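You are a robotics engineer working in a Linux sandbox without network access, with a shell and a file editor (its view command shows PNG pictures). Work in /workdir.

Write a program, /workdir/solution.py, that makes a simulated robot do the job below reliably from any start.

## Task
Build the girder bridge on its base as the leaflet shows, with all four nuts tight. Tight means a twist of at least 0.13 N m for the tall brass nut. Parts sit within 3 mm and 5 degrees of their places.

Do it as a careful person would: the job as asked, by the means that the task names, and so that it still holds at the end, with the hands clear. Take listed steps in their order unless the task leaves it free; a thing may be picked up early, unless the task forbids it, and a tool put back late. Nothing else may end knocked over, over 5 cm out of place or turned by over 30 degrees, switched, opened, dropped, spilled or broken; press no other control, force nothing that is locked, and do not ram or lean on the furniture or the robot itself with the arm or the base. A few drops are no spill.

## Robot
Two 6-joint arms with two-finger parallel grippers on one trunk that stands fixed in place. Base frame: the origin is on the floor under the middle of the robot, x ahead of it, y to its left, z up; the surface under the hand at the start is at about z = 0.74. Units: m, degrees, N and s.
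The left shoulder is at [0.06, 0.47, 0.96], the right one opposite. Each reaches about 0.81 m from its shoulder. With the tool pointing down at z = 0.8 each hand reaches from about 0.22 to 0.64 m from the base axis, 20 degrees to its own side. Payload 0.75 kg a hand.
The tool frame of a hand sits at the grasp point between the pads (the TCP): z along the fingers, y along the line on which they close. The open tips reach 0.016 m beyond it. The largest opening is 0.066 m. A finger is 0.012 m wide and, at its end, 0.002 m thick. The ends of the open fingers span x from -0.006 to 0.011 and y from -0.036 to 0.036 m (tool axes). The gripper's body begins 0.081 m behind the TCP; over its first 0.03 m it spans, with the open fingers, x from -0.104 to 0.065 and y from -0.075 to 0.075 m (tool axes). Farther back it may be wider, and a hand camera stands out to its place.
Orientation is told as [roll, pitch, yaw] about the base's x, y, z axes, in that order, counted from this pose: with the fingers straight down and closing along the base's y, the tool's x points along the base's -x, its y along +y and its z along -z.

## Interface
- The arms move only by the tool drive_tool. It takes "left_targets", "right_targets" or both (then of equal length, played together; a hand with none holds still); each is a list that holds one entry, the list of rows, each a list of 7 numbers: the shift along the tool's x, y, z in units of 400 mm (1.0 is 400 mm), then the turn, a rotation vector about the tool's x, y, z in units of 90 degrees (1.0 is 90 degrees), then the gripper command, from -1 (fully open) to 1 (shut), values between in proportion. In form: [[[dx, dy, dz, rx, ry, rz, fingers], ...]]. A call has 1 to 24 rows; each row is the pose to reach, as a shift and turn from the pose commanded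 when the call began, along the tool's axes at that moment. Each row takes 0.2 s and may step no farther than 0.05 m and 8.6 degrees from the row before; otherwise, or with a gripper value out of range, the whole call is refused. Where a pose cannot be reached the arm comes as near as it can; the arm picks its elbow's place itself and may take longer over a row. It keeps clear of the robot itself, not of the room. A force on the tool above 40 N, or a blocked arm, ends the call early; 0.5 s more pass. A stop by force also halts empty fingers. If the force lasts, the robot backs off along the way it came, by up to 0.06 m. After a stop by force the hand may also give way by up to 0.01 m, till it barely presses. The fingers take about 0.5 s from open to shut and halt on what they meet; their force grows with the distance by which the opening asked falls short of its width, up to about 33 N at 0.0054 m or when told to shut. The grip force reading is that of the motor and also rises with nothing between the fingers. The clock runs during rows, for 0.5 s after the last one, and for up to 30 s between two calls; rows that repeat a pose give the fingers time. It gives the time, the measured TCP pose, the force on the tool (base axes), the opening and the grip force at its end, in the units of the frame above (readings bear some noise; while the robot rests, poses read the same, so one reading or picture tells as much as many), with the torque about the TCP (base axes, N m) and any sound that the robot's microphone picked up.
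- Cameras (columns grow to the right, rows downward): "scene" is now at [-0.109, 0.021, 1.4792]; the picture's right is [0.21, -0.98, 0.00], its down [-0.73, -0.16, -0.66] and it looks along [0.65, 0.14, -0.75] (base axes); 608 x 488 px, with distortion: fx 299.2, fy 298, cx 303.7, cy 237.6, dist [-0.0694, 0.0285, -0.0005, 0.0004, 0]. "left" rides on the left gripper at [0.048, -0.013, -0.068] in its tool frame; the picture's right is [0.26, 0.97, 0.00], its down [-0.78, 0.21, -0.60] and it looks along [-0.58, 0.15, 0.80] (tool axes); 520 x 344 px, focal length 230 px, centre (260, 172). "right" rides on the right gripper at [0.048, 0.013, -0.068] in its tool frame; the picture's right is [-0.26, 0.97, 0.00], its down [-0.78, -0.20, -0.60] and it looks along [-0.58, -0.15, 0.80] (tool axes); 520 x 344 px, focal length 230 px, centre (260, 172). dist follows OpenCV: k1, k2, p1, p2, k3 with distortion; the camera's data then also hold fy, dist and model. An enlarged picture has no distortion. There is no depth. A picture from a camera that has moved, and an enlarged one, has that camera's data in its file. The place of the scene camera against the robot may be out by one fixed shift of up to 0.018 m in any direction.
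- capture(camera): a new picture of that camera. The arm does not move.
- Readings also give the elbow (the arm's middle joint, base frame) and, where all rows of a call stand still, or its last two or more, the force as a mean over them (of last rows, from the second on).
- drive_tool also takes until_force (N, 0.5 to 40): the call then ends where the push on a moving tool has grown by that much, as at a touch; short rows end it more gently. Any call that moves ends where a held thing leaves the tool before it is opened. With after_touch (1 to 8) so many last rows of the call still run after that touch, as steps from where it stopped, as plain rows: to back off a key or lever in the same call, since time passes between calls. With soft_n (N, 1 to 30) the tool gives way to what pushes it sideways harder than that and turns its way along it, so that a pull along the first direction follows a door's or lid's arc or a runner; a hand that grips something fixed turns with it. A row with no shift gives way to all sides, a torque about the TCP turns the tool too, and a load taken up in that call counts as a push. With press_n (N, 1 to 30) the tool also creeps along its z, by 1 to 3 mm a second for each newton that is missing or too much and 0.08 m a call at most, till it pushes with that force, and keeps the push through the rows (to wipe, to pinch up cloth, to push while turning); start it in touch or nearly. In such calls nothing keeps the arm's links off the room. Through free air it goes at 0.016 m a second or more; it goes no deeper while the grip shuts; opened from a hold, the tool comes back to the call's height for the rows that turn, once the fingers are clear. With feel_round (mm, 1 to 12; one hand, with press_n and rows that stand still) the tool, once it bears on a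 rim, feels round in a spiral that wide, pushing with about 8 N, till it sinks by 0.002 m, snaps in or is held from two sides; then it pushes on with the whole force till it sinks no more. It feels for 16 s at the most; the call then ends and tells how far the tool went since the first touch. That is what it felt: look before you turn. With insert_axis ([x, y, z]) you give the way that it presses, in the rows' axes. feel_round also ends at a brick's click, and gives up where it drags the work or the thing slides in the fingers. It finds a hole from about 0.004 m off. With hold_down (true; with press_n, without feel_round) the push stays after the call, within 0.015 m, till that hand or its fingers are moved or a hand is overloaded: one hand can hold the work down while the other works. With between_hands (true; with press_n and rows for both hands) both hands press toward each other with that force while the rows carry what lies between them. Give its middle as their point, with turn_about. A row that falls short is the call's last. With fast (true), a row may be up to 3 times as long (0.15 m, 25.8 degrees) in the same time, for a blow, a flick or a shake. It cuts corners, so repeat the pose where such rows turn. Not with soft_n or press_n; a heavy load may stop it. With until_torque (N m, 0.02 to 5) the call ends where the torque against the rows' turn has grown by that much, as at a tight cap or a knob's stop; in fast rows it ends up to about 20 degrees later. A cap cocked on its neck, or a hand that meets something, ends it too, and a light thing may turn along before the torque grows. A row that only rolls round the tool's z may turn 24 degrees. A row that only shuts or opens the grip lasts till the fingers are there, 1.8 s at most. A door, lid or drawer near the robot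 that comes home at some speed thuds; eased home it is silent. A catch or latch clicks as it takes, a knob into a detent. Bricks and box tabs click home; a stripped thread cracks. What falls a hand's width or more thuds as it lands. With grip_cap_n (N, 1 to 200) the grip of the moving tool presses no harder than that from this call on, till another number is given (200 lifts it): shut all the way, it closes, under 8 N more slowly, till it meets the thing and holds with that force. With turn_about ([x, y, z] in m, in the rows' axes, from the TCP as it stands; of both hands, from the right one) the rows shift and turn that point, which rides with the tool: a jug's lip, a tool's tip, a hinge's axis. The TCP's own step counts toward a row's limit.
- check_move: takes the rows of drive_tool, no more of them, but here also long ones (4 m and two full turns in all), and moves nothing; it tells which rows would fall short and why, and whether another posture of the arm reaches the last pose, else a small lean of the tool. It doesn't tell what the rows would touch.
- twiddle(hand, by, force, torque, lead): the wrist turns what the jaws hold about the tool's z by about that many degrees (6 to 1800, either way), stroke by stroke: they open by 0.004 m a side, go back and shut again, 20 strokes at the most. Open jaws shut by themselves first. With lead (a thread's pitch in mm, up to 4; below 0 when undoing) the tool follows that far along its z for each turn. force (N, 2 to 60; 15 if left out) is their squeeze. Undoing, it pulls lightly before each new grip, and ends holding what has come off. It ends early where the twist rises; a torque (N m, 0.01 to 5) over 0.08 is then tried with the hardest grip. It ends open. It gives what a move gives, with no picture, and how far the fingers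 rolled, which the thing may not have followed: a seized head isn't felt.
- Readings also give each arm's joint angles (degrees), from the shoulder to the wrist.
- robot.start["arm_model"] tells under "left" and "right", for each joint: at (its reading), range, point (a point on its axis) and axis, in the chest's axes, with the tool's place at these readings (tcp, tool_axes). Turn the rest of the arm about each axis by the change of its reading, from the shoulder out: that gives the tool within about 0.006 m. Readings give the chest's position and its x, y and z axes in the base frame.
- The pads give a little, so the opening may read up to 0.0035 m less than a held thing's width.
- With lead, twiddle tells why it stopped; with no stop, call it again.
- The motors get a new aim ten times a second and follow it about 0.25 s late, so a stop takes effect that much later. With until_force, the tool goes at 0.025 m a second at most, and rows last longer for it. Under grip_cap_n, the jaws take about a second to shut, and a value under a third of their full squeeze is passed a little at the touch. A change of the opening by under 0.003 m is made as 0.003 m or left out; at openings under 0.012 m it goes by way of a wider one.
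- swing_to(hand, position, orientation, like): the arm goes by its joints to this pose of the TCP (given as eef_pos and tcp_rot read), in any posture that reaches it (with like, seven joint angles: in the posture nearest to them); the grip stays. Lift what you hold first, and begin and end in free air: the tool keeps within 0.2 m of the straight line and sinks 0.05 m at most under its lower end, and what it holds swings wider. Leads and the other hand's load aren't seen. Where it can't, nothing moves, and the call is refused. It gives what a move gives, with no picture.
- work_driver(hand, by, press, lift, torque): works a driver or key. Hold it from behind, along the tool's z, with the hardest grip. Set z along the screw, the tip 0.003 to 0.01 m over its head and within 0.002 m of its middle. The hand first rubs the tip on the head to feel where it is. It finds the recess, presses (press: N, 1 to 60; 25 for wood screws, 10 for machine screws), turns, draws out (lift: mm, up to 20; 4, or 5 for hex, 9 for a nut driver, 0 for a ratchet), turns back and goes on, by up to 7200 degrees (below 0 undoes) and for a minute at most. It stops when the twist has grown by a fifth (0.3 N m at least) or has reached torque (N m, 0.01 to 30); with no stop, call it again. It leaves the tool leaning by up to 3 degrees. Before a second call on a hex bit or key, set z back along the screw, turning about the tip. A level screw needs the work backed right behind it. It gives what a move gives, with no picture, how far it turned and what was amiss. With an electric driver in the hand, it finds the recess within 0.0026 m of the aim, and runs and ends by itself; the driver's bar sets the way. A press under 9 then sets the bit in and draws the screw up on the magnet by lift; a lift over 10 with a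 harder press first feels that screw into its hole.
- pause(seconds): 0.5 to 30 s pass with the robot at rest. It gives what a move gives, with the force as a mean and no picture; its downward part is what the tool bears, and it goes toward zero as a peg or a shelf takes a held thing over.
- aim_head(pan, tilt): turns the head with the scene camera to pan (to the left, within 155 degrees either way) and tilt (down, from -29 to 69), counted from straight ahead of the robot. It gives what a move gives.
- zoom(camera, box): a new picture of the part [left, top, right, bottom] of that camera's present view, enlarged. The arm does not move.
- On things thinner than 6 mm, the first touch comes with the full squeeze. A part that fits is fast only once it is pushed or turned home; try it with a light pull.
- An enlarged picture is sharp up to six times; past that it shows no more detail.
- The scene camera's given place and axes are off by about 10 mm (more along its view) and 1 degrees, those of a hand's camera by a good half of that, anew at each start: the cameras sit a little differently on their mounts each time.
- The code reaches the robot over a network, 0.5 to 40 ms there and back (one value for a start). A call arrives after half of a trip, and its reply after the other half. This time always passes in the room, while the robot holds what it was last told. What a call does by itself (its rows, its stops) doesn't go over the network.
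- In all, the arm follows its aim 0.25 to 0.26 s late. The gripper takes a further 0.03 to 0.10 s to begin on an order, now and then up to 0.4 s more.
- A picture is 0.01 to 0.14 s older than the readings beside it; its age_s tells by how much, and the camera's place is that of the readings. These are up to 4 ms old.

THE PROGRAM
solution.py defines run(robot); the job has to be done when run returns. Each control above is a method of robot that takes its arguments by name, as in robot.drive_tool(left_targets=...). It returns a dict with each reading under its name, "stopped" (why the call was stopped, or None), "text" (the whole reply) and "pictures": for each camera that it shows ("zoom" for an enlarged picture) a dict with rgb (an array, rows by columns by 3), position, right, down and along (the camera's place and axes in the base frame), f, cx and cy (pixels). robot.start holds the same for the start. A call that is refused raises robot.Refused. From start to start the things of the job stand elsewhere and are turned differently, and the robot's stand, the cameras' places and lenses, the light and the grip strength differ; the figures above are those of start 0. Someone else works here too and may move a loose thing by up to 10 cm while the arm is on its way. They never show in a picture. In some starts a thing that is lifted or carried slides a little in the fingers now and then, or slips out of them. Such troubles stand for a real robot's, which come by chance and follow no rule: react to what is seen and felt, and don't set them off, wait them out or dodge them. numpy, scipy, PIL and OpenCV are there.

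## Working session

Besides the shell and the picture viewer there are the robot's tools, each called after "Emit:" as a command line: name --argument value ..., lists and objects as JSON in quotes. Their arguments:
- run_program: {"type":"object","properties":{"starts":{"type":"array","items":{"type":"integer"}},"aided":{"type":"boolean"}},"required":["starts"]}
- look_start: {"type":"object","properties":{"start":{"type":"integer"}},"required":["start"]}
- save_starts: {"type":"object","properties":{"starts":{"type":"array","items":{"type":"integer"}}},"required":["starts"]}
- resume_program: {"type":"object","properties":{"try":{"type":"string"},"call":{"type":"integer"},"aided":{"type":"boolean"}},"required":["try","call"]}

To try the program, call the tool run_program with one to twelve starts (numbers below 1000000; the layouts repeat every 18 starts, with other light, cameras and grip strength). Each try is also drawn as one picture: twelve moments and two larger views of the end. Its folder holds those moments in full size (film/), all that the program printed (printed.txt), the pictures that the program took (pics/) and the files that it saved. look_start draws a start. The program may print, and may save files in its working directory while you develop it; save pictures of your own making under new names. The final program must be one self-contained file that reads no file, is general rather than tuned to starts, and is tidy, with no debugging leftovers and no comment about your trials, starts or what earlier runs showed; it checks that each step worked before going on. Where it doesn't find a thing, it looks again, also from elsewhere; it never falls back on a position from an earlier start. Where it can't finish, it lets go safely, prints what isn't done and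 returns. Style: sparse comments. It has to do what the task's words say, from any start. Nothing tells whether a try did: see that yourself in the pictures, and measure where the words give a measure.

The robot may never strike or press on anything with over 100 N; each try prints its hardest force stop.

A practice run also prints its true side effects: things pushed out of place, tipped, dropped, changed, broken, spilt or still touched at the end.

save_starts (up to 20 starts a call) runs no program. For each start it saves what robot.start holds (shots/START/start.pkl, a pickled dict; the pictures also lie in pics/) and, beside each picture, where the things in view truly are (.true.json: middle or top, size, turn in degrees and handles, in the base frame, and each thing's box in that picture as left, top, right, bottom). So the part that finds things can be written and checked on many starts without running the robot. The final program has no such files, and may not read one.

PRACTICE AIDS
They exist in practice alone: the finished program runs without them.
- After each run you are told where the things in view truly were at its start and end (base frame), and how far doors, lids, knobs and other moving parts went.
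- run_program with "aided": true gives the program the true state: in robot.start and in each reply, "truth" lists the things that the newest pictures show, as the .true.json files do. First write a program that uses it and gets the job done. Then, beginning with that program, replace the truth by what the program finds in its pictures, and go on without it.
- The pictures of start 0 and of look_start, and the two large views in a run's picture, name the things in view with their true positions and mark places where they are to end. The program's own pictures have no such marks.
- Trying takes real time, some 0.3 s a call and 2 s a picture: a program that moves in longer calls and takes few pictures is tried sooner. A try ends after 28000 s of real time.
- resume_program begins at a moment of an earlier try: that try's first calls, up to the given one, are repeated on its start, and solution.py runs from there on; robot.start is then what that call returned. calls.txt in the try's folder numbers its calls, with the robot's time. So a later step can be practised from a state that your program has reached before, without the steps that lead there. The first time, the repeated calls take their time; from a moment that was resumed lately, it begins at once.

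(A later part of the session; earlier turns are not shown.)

View /workdir/v/last.png

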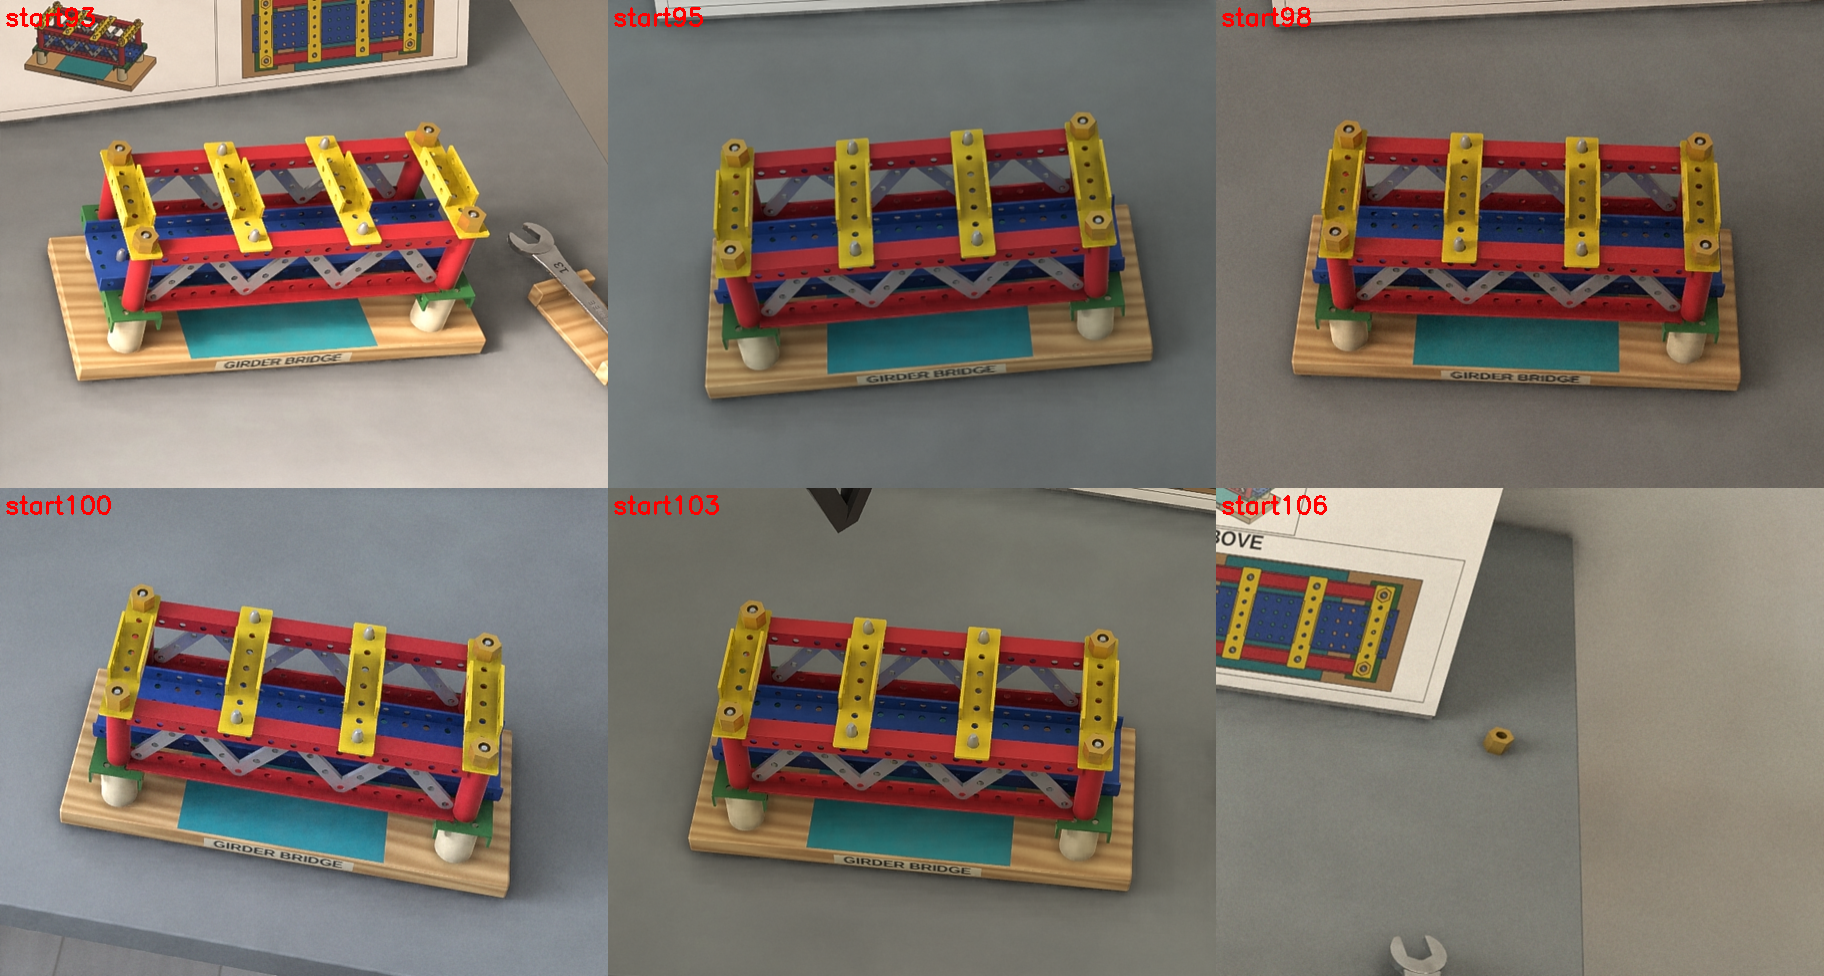

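```bash
cd /workdir && cat src/e_arm.py
```

```text
# ---------------------------------------------------------------- one arm: calibration, moves, looks

OPEN = 0.066
# joint offsets, the arm's stand and the camera's mount
ERROR_SIGMA = np.r_[np.array([0.7, 0.7, 1.2, 3, 2, 2]) * DEG, sigma((20, 20, 10), (0.8, 0.8, 1.5)), sigma((5, 5, 8), 1)]
SHOULDER, WRIST = np.eye(6)[[1, 5]]
# what the soft joints need on top of a posture: on the way, at the end of a stroke down, and further for going up again
SAG, LAG, REVERSE = np.array([(0, -1.1, -0.7, 0, 0, 0), (0.18, -0.5, -0.15, 0, -0.15, -0.16), (0, -1.2, -0.8, 0, 0.4, 0)]) * DEG


def trunk_gap(q):
    """How far the hand keeps from the ledge at the front of the robot's trunk."""
    x, _, z, radius = np.moveaxis(place(HAND_CORNERS, forward(q, 1)), -1, 0)
    return (np.hypot(np.maximum(x - 0.15, 0), np.maximum(z - 0.92, 0)) - radius).min(-1)


def strain(q, least_elbow=30):
    """How awkward a posture is; infinite where the arm cannot hold it well."""
    q = np.nan_to_num(q / DEG, nan=999)
    possible = np.array(np.all((q > (-120, -70, least_elbow, -160, 12, -163)) & (q < (120, 68, 165, 160, 120, 163)), -1))
    possible[possible] = trunk_gap(q[possible] * DEG) > 0.018
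    cost = np.square(np.maximum(42 - q[..., 2], 0) / 9) + np.square(np.maximum(32 - q[..., 4], 0) / 14)
    cost += np.square(q[..., 3] / 110) + np.square(q[..., 5] / 200)
    return np.where(possible, cost, np.inf)


def enlarge(robot, camera, P, closest):
    """The part of a camera's view that holds these points, which are given in its own axes."""
    whole = robot.start['pictures'][camera]
    size = np.array(whole['rgb'].shape[1::-1], float)
    uv = (whole['f'] * P[:, :2] / np.maximum(P[:, 2:], 0.01) + (whole['cx'], whole['cy'])).clip(0, size)
    half = size / 2 * np.clip((np.ptp(uv, axis=0) / size).max() * 1.15, 1 / closest, 0.9)
    middle = ((uv.min(0) + uv.max(0)) / 2).clip(half, size - half)
    return robot.zoom(camera=camera, box=[*map(float, middle - half), *map(float, middle + half)])['pictures']['zoom']


class Scene:
    """The camera on the head; `cam` is its true pose."""

    def __init__(self, robot):
        self.robot, self.cam, self.grey = robot, None, None

    def panorama(self):
        """The whole work area, pieced together from enlargements."""
        whole = self.robot.start['pictures']['scene']
        view, size = Picture(whole), np.array(whole['rgb'].shape[1::-1])
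        uv = view.project(apply(inv(view.told), box((0.21, 0.86), (-0.66, 0.62), (TABLE + 0.02,))))
        low, high = np.maximum(uv.min(0), 0), np.minimum(uv.max(0), size)
        tile = size * whole['f'] / 1200
        corners = product(*[np.linspace(a, b - t, int(np.ceil((b - a) / (0.92 * t)))) for a, b, t in zip(low, high, tile)])
        pic = Picture(stitch([self.robot.zoom(camera='scene', box=[*map(float, c), *map(float, c + tile)])['pictures']['zoom'] for c in corners]))
        self.grey = pic.grey
        return pic

    def look(self, points):
        pic = Picture(enlarge(self.robot, 'scene', apply(inv(self.cam), points), 6), self.grey)
        pic.cam = self.cam
        return pic


class Arm:
    def __init__(self, robot, room, name):
        self.robot, self.room, self.name = robot, room, name
        self.side = 1 if name == 'left' else -1
        self.reply, self.opening, self.held, self.grip = robot.start, OPEN, None, None
        self.told_mount = inv(self.told_tool()) @ Picture(robot.start['pictures'][name]).told
        self.q = self.aim = inverse(self.told_tool(), self.side)
        self.adrift, self.parked, self.calibrated = True, False, False
        self.bias, self.target, self.slack, self.span, self.idle_torques = LAG, np.eye(4), 0, 0, []
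        self.set_error(np.zeros(18))

    def set_error(self, error):
        S = pose(p=shoulder(self.side))
        self.error, self.stand, self.mount = error, S @ nudge(error[6:12]) @ inv(S), self.told_mount @ nudge(error[12:])

    def move_stand(self, hand):
        """Corrects the calibration for the present place by a small pose of the tool."""
        change = self.tool() @ hand @ inv(self.tool())
        self.stand, self.target = change @ self.stand, change @ self.target

    def trim(self, hand=np.eye(4)):
        """The same, but counted from the calibration as it was made."""
        before = self.stand
        self.set_error(self.error)
        self.target = self.stand @ inv(before) @ self.target
        self.move_stand(hand)

    def told_tool(self):
        return pose(Rot.from_euler('xyz', self.reply[self.name + '_tcp_rot'], degrees=True).as_matrix() @ DOWN, self.reply[self.name + '_eef_pos'])

    def tool(self, q=None):
        """Where the tool truly is at these readings."""
        return self.stand @ forward((self.q if q is None else q) + self.error[:6], self.side)

    def joints(self, T):
        return inverse(inv(self.stand) @ T, self.side) - self.error[:6]

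    def width(self):
        return self.reply[self.name + '_grip_width']

    def balls(self, T):
        local = gripper(self.width() if self.held else self.opening)
        if self.held:
            skin = apply(self.grip, self.held.kind.shape.skin)
            local = np.vstack([local, np.c_[skin, np.zeros(len(skin))]])
        return place(local, T)

    def gap(self, T):
        balls = self.balls(T)
        return np.minimum(self.room.gap(balls, [self.held]), (balls[..., 2] - balls[..., 3]).min(-1) - TABLE)

    def note(self, reply):
        self.reply, self.parked = reply, False
        self.q = inverse(self.told_tool(), self.side)
        if self.held:
            self.held.at = self.tool() @ self.grip
            if self.opening == 0 and (self.width() < self.span - 3 * MM or 'left the tool' in (reply['stopped'] or '')):
                lost, self.held, self.aim, self.adrift = self.held, None, self.q, True
                self.room.forget(lost)
                raise Trouble(f'the {lost.kind.name} has slipped out of the fingers')

    def drive(self, rows, opening=None):
        """Runs through rows of joint angles."""
        self.opening = self.opening if opening is None else float(np.clip(opening, 0, OPEN))
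        if not np.all(np.isfinite(rows)):
            raise Trouble('a pose is out of reach')
        for _ in range(2):
            way = np.array([self.aim, *rows])
            rows = [q for a, b, n in zip(way, way[1:], self.steps(way, 0.047)) for q in np.linspace(a, b, int(0.95 * n) + 2)[1:]]
        for k in range(0, len(rows), 24):
            moves = offset(inv(forward(self.aim, self.side)) @ forward(np.array(rows[k:k + 24]), self.side))
            moves = np.c_[moves[:, :3] / 0.4, moves[:, 3:] / (90 * DEG), np.full(len(moves), 1 - 2 * self.opening / OPEN)]
            self.note(self.robot.drive_tool(**{self.name + '_targets': [moves.tolist()]}))
            if self.reply['stopped'] or 'out of reach' in self.reply['text']:
                self.aim, self.adrift = self.q, True
                raise Trouble(f'the {self.name} arm was stopped: {self.reply["stopped"] or "out of reach"}')
            self.aim = rows[k:k + 24][-1]

    def steps(self, q, step):
        """How many rows it takes from each posture to the next."""
        T = forward(q, self.side)
        d = offset(inv(T[:-1]) @ T[1:])
        return np.max([np.linalg.norm(d[:, :3], axis=1) / step, np.linalg.norm(d[:, 3:], axis=1) / (7.5 * DEG), np.abs(np.diff(q, axis=0)).max(1) / (10 * DEG)], 0)

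    def rows(self, waypoints, step=0.04):
        """Rows from waypoint to waypoint that ease in and out."""
        waypoints = np.array(waypoints)
        q = np.vstack([waypoints[:1]] + [np.linspace(a, b, 13)[1:] for a, b in zip(waypoints, waypoints[1:])])
        length = np.r_[0, np.cumsum(1e-6 + self.steps(q, step))]
        pace = np.ones(int(length[-1]) + 2)
        pace[[0, -1]] = 0.5
        marks = np.cumsum(pace) / pace.sum() * length[-1]
        return list(np.stack([np.interp(marks, length, column) for column in q.T], 1))

    def climb(self, q, count):
        """Postures 2 cm apart, straight up from q; near full reach, by the shoulder alone."""
        path = [q]
        for _ in range(count):
            higher = self.joints(up(0.02) @ self.tool(path[-1]))
            if not (np.isfinite(strain(higher, min(q[2] / DEG - 4, 30))) and np.abs(higher - path[-1]).max() < 20 * DEG):
                higher = path[-1] - [0, 0.02 / np.linalg.norm((self.tool(path[-1])[:3, 3] - shoulder(self.side))[:2]), 0, 0, 0, 0]
            path.append(higher)
        return path

    def hazard(self, way):
        """How closely a way of postures passes by things: 0 with room to spare, over 80 where it touches."""
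        T = self.tool(way)
        counts = np.linalg.norm(np.diff(T[:, :3, 3], axis=0), axis=1) / 0.014 + np.abs(np.diff(way, axis=0)).max(1, initial=0) / (12 * DEG)
        q = np.vstack([way[:1]] + [np.linspace(a, b, int(n) + 2)[1:] for a, b, n in zip(way, way[1:], counts)])
        balls = self.balls(self.tool(q))
        things = np.minimum(self.room.gap(balls, [self.held], 0.04, clutter=False), (balls[..., 2] - balls[..., 3]).min(-1) - TABLE)
        gaps = np.r_[things, self.room.clutter_gap(balls).min(-1), trunk_gap(q) - 0.005]
        return np.power(np.maximum(0.018 - gaps, 0) / 0.006, 4).sum() + np.square((0.04 - things[2:-2]) / 0.015).sum()

    def route(self, goal):
        """The shortest way that clears everything: postures up, across (drawing back from the leaflet if need be), and down."""
        rise, fall = np.array(self.climb(self.q, 16)), np.array(self.climb(goal, 16))
        heights = [self.tool(path)[:, 2, 3] for path in (rise, fall)]
        levels = np.arange(min(heights[0][0], heights[1][0], TABLE + 0.33), TABLE + 0.34, 0.02)
        best = (np.inf, (rise, np.array([rise[-1], fall[-1]]), fall[::-1]))
        for level, back in sorted(product(levels, (0, 0.05, 0.11)), key=lambda option: option[0] + 0.8 * option[1]):
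            i, j = (min(np.searchsorted(h, level - 0.005), 16) for h in heights)
            across = np.array([rise[i], fall[j]])
            if back:
                T = self.tool(across)
                T[:, 0, 3] = np.minimum(T[:, 0, 3], T[:, 0, 3].max() - back)
                across = np.array([rise[i], *self.joints(T), fall[j]])
                if not np.all(np.isfinite(strain(across[1:3], 12))) or np.abs(across[[0, 3]] - across[1:3]).max() > 50 * DEG:
                    continue
            hazard = self.hazard(across)
            cost = hazard + 40 * (level + back)
            if cost < best[0]:
                best = cost, (rise[:i + 1], across, fall[j::-1])
            if hazard < 0.2:
                break
        log(' route', best[0] - 40 * level, len(best[1][0]), len(best[1][1]), len(best[1][2])) if hazard >= 0.2 else 0  #DEV
        return best[1]

    def travel(self, goal, opening=None):
        if not np.all(np.isfinite(goal)):
            raise Trouble('a pose is out of reach')
        self.opening = self.opening if opening is None else min(opening, OPEN)
        self.trim()
        rise, across, fall = (way + SAG for way in self.route(goal))
        rows = self.rows(rise, 0.03) + [rise[-1]] if len(rise) > 1 else []
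        if self.adrift:
            self.drive(rows)
            self.sync(rise[-1])
            rows = []
        for leg in zip(across, across[1:]):
            rows += self.rows(leg) if np.abs(leg[1] - leg[0]).max() > 0.01 * DEG else [leg[1]]
        self.drive(rows + ([fall[0]] * 2 + self.rows(fall, 0.025) if len(fall) > 1 else []))

    def sync(self, q):
        """Commands a pose outright, so that it is known again what the rows count from."""
        T = forward(q, self.side)
        self.note(self.robot.swing_to(hand=self.name, position=T[:3, 3].tolist(), like=self.reply[self.name + '_joint angles'],
                                      orientation=Rot.from_matrix(T[:3, :3] @ DOWN).as_euler('xyz', degrees=True).tolist()))
        self.aim, self.adrift = q, False

    def park(self):
        if not self.parked:
            q = inverse(pose(DOWN, (0.27, 0.47 * self.side, 1.04)), self.side)
            if self.room.base:
                self.travel(q)
            else:
                self.sync(q)
            self.parked = True

    def stroke(self, target):
        """Comes down to a pose, always in the same way, so that the joints' friction leaves the same error."""
        outward = (target[:3, 3] - shoulder(self.side)) * (1, 1, 0)
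        across = np.cross((0, 0, self.side), outward / np.linalg.norm(outward))

        def at(height, aside=0.0, lift=0.0):
            T = pose(spin(2, aside * self.side * 3 * DEG) @ target[:3, :3], target[:3, 3] + aside * 8 * MM * across + (0, 0, height))
            return self.joints(T) - SHOULDER * lift * DEG

        top, aside = next(((h, a) for h, a in ((0.012, 1), (0.012, -1), (0.024, 1), (0.012, 0.5), (0.04, 1), (0.06, 1))
                           if np.all(np.isfinite(at(h, a))) and self.gap(self.tool(at(h, a, 0.7))) > 4 * MM), (0.012, 0.3))
        way = [at(top, aside, 2.5), at(top, aside / 2, 1.5), at(top, 0, 0.6)] + [at(h) for h in np.arange(top, 0.011, -0.008)]
        way = np.array(way + [at(h * MM) for h in (10, 8, 6, 4, 2, 0)]) + self.bias
        if not np.all(np.isfinite(way)) or np.abs(way - self.aim).max() > 40 * DEG:
            raise Trouble('a pose is out of reach')
        self.drive(self.rows([self.aim, way[0]], 0.03)[1:] + list(way))
        self.target, self.slack = target, max(self.tool()[2, 3] - target[2, 3], 0)

    def learn(self, attempt):
        self.bias = self.bias + max(1 / (1.2 + attempt), 0.3) * (self.joints(self.target) - self.q)

    def shift(self, rise, step=2 * MM, slope=(0, 0, 1)):
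        """Goes on from the last stroke, down or up."""
        way = pose(p=np.outer(np.linspace(0, rise, int(abs(rise) / step) + 2)[1:], slope)) @ self.target
        q = self.joints(way)
        q = q[np.isfinite(strain(q, 12))] if rise > 0 else q
        self.drive(list(q + self.bias + REVERSE * (rise > 0)))
        self.target = way[-1]

    def held_up(self):
        return self.tool()[2, 3] - self.target[2, 3] - self.slack

    def sink(self, height, give, step=2 * MM):
        """Goes on down to a height, unless the tool is held up by more than `give`; tells how far above it ends."""
        while True:
            left = self.tool()[2, 3] - height
            if left < MM or self.held_up() > give:
                return left
            self.shift(-min(left, 0.024, give + 0.012 - self.held_up()), step)

    def slant(self, goal, slope, give):
        """Goes on down a slope to a pose in short steps, each of which makes up for the tool's lag to the side."""
        while True:
            way = (self.tool() - goal)[:3, 3]
            if way[2] < MM or self.held_up() > give:
                return
            step = min(way[2], 4 * MM)
            self.shift(-step, 2.1 * MM, slope + (way - way[2] * slope).clip(-3 * MM, 3 * MM) / step)

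    def glide(self, goal, step=3 * MM):
        """Goes on from the last stroke in a straight line, allowing for the joints that turn back."""
        turn, shift = heading(goal @ inv(self.target)), goal[:3, 3] - self.target[:3, 3]
        t = np.linspace(0, 1, int(max(np.linalg.norm(shift) / step, abs(turn) / DEG)) + 2)
        q = self.joints(pose(spin(2, t * turn) @ self.target[:3, :3], self.target[:3, 3] + np.outer(t, shift)))
        self.drive(list(q[1:] + self.bias + REVERSE * (np.diff(q, axis=0) * REVERSE > 0)))
        self.target = goal

    def haul(self, goal):
        """Glides to a pose against a load, leading the tool by as much as it lags; ends with the strain taken off."""
        start, origin = self.target, self.tool()
        turn, shift = heading(goal @ inv(origin)), goal[:3, 3] - origin[:3, 3]
        lead = np.zeros(3)
        for t in np.r_[np.linspace(0, 1, int(np.linalg.norm(shift) / 0.012) + 2)[1:], 1, 1, 1]:
            self.glide(pose(spin(2, t * turn) @ start[:3, :3], start[:3, 3] + t * shift + lead))
            behind = origin[:3, 3] + t * shift - self.tool()[:3, 3]
            log(' haul', behind * 1e3, lead * 1e3, offset(inv(self.target) @ self.tool())[3:] / DEG, self.reply[self.name + '_ft_force'], self.width() * 1e3)  #DEV
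            lead = (lead + np.r_[0.4 * behind[:2], behind[2] - np.clip(behind[2], -MM, MM)]).clip(-0.028, 0.028)
            if t == 1 and np.linalg.norm(behind) < 4 * MM:
                break
        self.relax()

    def room_to_roll(self, q):
        return 160 * DEG + self.side * q[..., 5]

    def roll(self, angle):
        """Turns the tool about its own axis, clockwise as seen from above; gives the wrist's torque."""
        self.drive([self.aim - WRIST * self.side * angle])
        self.target = self.target @ flat(0, 0, 0, angle)
        return -self.tool()[:3, 2] @ self.reply[self.name + '_ft_torque']

    def relax(self):
        """Takes the strain off the arm by commanding the pose that it is in."""
        self.target = self.tool()
        self.drive(list(np.linspace(self.aim, self.q + self.bias + 0.4 * REVERSE, 4)[1:]))

    def stir(self, radius, yaw=0.0):
        """Works the tool round in a small circle, so that what it presses on a pin's tip can slip over it."""
        t = np.arange(9) * np.pi / 4
        way = pose(spin(2, yaw * np.sin(1.5 * t)) @ self.target[:3, :3], self.target[:3, 3] + radius * np.c_[np.cos(t), np.sin(t), 0 * t])
        self.drive(list(self.joints(np.array([*way, self.target])) + self.bias))

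    def set_fingers(self, opening):
        self.drive([self.aim] * 2, opening)
        return self.width()

    def look(self, points=None, closest=4.0):
        """A picture from the hand: the whole view, or the part of it that holds these points."""
        if points is None:
            data = self.robot.capture(camera=self.name)['pictures'][self.name]
        else:
            data = enlarge(self.robot, self.name, apply(inv(self.tool() @ self.mount), points), closest)
        pic = Picture(data, None if points is None else self.grey)
        pic.q = self.q = inverse(pic.told @ inv(self.told_mount), self.side)
        pic.cam = self.tool() @ self.mount
        return pic

    def mask(self, pic):
        """Makes a picture fit for use after the hand has moved on."""
        pic.cam, pic.blinds = self.tool(pic.q) @ self.mount, [(hand_shape(self.width()), inv(self.mount), 4 * MM)]
        return pic

    def screens(self):
        return [(hand_shape(self.width()), [self.tool()], 0), (FOREARM_SHAPE, [self.stand @ elbow(self.q + self.error[:6], self.side)], 0)]

    def viewpoints(self, spots, distances, tilts):
        """Safe postures from which the camera sees these spots beside the fingers."""
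        sight = self.mount[:3, :3] @ [0, -0.32, 0.95]
        level = Rot.align_vectors([(0, 0, 1)], [sight])[0].as_matrix()
        poses = []
        for spot in spots:
            ahead = np.arctan2(*(spot - shoulder(self.side))[1::-1])
            for distance, tilt, turn, roll in product(distances, tilts, (-45, 0, 45), range(-150, 151, 50)):
                R = spin(2, ahead + turn * DEG) @ spin(1, -tilt * DEG) @ DOWN @ spin(2, roll * DEG) @ level
                poses.append(pose(R, spot - R @ (self.mount[:3, 3] + distance * sight)))
        poses = np.array(poses)
        q = self.joints(poses)
        good = (strain(q) < 2.5) & (poses[:, 2, 3] > TABLE + 0.16) & (poses[:, 2, 2] < -0.55) & (poses[:, 1, 3] * self.side > -0.2)
        good[good] = self.gap(poses[good]) > 0.029
        return q[good]

    def sight_base(self, pic):
        """The camera's true pose by the base in its picture, with its covariance, or None."""
        base = self.room.base.at
        x, y = np.meshgrid(np.linspace(-0.13, 0.13, 27), np.linspace(-0.055, 0.055, 12))
        P = apply(inv(pic.cam) @ base, np.c_[x.ravel(), y.ravel(), np.full(x.size, TOP * MM)])
        turns = np.array([(a, b, 0) for a in np.arange(-15, 16, 1.5) for b in np.arange(-15, 16, 1.5)]) * DEG
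        uv = pic.project(P @ Rot.from_rotvec(turns).as_matrix())
        teal, wood = (sample(pic.likeness(NAMES.index(name)), uv) for name in ('teal', 'wood'))
        turn = turns[np.where(np.abs(x.ravel()) < 0.062, 2 * teal, wood).sum(1).argmax()]
        screens = self.room.screens([self.room.base])
        fits = [fit([(pic, ['camera'])], {0: (BASE.shape, [base])}, screens, {'camera': pic.cam @ nudge(np.r_[0, 0, 0, turn[:2], roll * DEG])},
                    {'camera': sigma(20, 6)}, (20, 15, 10, 8, 6, 4, 3, 2, 1)) for roll in (-5, 0, 5)]
        poses, spread, seen, _ = max(fits, key=lambda f: f.share[0])
        return (poses['camera'], spread['camera']) if seen[0] > 0.6 else None

    def calibrate(self):
        """Fits joint offsets, stand and camera mount to views of the base from many sides; gives the pictures."""
        base = self.room.base.at
        spots = apply(base, np.array([(x, 0, 0.03) for x in (-0.06, 0, 0.06)]))
        for distances in ((0.22, 0.28), (0.28, 0.34), (0.34, 0.42), (0.42, 0.5)):
            offers = self.viewpoints(spots, distances, (10, 25, 40, 52, 62))
            if len(offers) >= 60:
                break
        if len(offers) < 10:
            raise Trouble(f'the {self.name} camera cannot get a view of the base')
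        spread = offers * (3, 2, 1, 1, 1.3, 0.7)
        chosen = [strain(offers).argmin()]
        while len(chosen) < 10:
            chosen.append(np.linalg.norm(spread[:, None] - spread[chosen], axis=2).min(1).argmax())
        sights, pictures = [], []
        while chosen:
            k = chosen.pop(np.abs(offers[chosen] - self.aim).max(1).argmin())
            self.travel(offers[k])
            self.drive([self.aim])
            pictures.append(self.mask(self.look()))
            sight = self.sight_base(pictures[-1])
            if sight:
                sights.append((self.q, sight[0], np.linalg.cholesky(np.linalg.inv(sight[1] + np.diag(sigma(0.3, 0.06) ** 2))).T))
        if len(sights) < 6:
            raise Trouble(f'the {self.name} camera saw the base too seldom')
        q, cameras, weights = map(np.array, zip(*sights))

        def misses(error):
            self.set_error(error)
            return np.r_[np.einsum('nij,nj->ni', weights, offset(inv(cameras) @ self.tool(q) @ self.mount)).ravel(), error / ERROR_SIGMA]

        solution = least_squares(misses, np.zeros(18), x_scale=ERROR_SIGMA, loss='soft_l1')
        if np.median(np.abs(misses(solution.x))) > 2:
            self.set_error(np.zeros(18))
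            raise Trouble(f'the views of the {self.name} camera do not agree')
        self.calibrated, self.grey = True, np.median([pic.grey for pic in pictures], 0)
        return [self.mask(pic) for pic in pictures]
```

```bash
cd /workdir && ls runs | head -30; ls v | head -80; ls runs/001*/pics runs/002*/pics 2>/dev/null | head -60
```

```text
033_start0
034_start1
034_start2
034_start3
034_start4
034_start5
034_start6
034_start7
034_start8
035_start1
042_start38
042_start40
042_start44
042_start45
042_start47
043_start40
043_start46
043_start47
043_start48
043_start49
043_start50
044_start36
044_start37
044_start46
044_start47
044_start51
044_start52
044_start53
044_start57
045_start55
a.png
a.txt
a1.txt
a2.txt
after45.txt
after47.txt
b.png
b.txt
before45.txt
before47.txt
c.png
d81.png
last.png
m.png
m1.txt
m2.txt
mc1_50.pkl
mc1_52.pkl
mc2_44.pkl
mc2_47.pkl
mc2_49.pkl
mc2_50.pkl
mc2_52.pkl
mc2_57.pkl
pv.png
s10.png
s12.png
s14.png
s15.png
s16.png
s3.png
s4.png
s7.png
s9.png
top47.png
```

```bash
cd /workdir && python - <<'E'
import glob,cv2,os,numpy as np
fs=sorted(glob.glob('runs/050_start106/pics/*_zoom.png'),key=lambda f:int(os.path.basename(f).split('_')[0]))[:12]
print(fs)
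ims=[cv2.imread(f) for f in fs]
print([i.shape for i in ims])
ims=[i for i in ims if i.shape[1]==608][:8]
while len(ims)%2: ims.append(0*ims[0])
cv2.imwrite('v/a.png',np.hstack([np.vstack(ims[k:k+2]) for k in range(0,len(ims),2)]))
E
ls runs | tail -30; df -h /workdir | tail -1
```

```text
['runs/050_start106/pics/003_zoom.png', 'runs/050_start106/pics/004_zoom.png', 'runs/050_start106/pics/005_zoom.png', 'runs/050_start106/pics/006_zoom.png', 'runs/050_start106/pics/007_zoom.png', 'runs/050_start106/pics/008_zoom.png', 'runs/050_start106/pics/009_zoom.png', 'runs/050_start106/pics/010_zoom.png', 'runs/050_start106/pics/011_zoom.png', 'runs/050_start106/pics/012_zoom.png', 'runs/050_start106/pics/013_zoom.png', 'runs/050_start106/pics/014_zoom.png']
[(486, 608, 3), (486, 608, 3), (486, 608, 3), (486, 608, 3), (486, 608, 3), (486, 608, 3), (486, 608, 3), (486, 608, 3), (486, 608, 3), (486, 608, 3), (486, 608, 3), (486, 608, 3)]
047_start73
047_start74
047_start76
047_start77
047_start79
047_start80
047_start81
047_start82
047_start83
047_start85
047_start88
047_start89
048_start72
048_start78
048_start84
048_start86
048_start87
048_start99
049_start101
049_start107
049_start91
049_start92
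049_start94
049_start97
050_start100
050_start103
050_start106
050_start93
050_start95
050_start98
/dev/vda        252G   28G   54G  35% /
```

View /workdir/v/a.png

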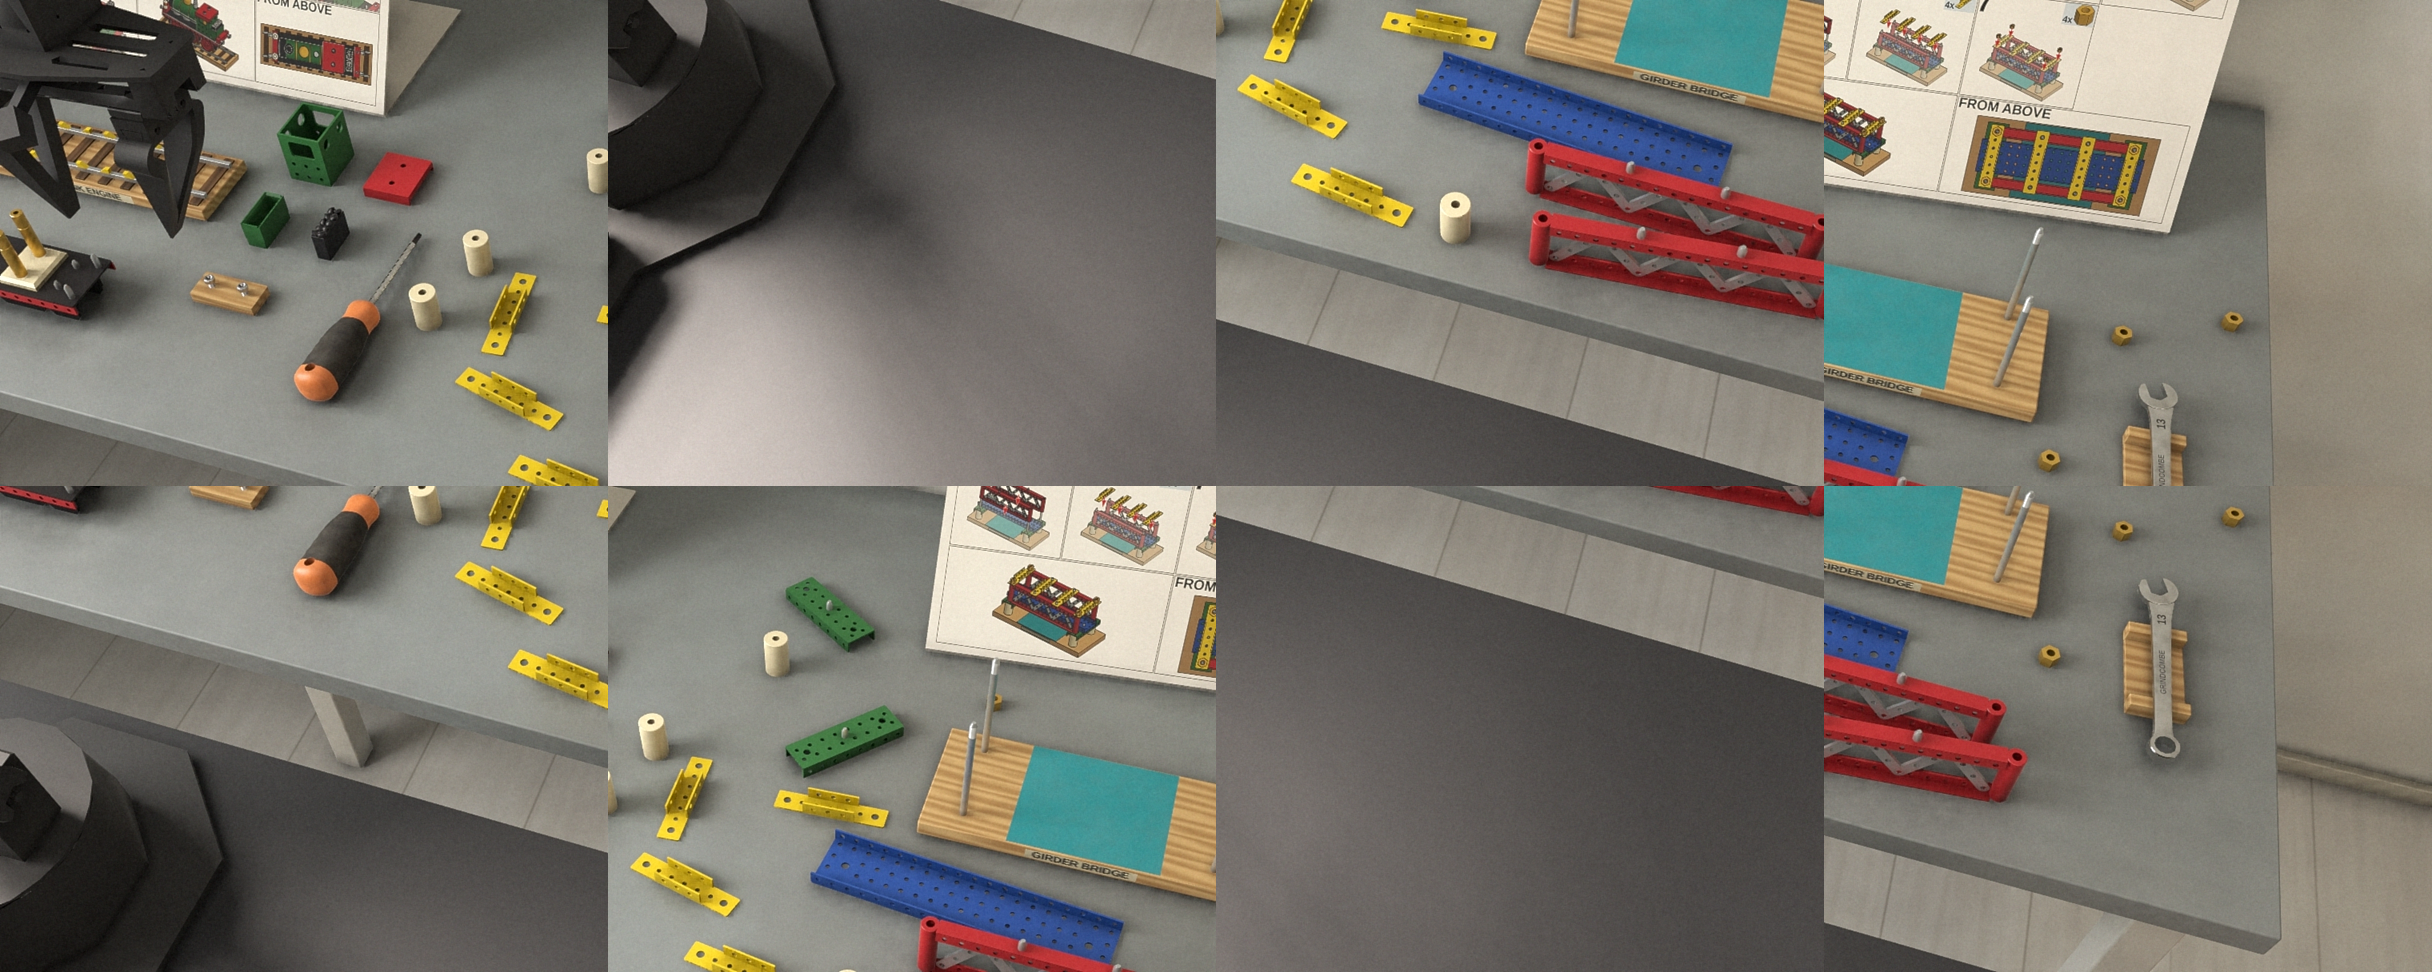

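```bash
cd /workdir && python - <<'E'
import glob,cv2,os,numpy as np
best=[]
for d in ['050_start106','050_start93','049_start91','048_start72']:
    for f in glob.glob(f'runs/{d}/pics/*.png'):
        i=cv2.imread(f)
        h=cv2.cvtColor(i,cv2.COLOR_BGR2HSV)
        w=((h[...,1]<45)&(h[...,2]>190))
        e=cv2.Canny(i,80,160)>0
        best.append(((cv2.dilate(w.astype(np.uint8),np.ones((3,3)))>0)&e).sum()*w.mean() and (((cv2.dilate(w.astype(np.uint8),np.ones((3,3)))>0)&e).sum()*w.mean(),f) or (0,f))
best.sort(reverse=True)
ims=[cv2.resize(cv2.imread(f),(608,460)) for _,f in best[:60:5]]
print([f for _,f in best[:60:5]])
cv2.imwrite('v/a.png',np.vstack([np.hstack(ims[k:k+4]) for k in range(0,12,4)]))
E
```

```text
['runs/050_start93/pics/015_left.png', 'runs/050_start93/pics/076_right.png', 'runs/050_start93/pics/022_left.png', 'runs/049_start91/pics/169_left.png', 'runs/049_start91/pics/226_zoom.png', 'runs/049_start91/pics/024_left.png', 'runs/050_start106/pics/943_zoom.png', 'runs/050_start106/pics/1433_zoom.png', 'runs/050_start106/pics/1186_zoom.png', 'runs/050_start106/pics/1539_zoom.png', 'runs/050_start106/pics/1256_zoom.png', 'runs/049_start91/pics/517_zoom.png']
```

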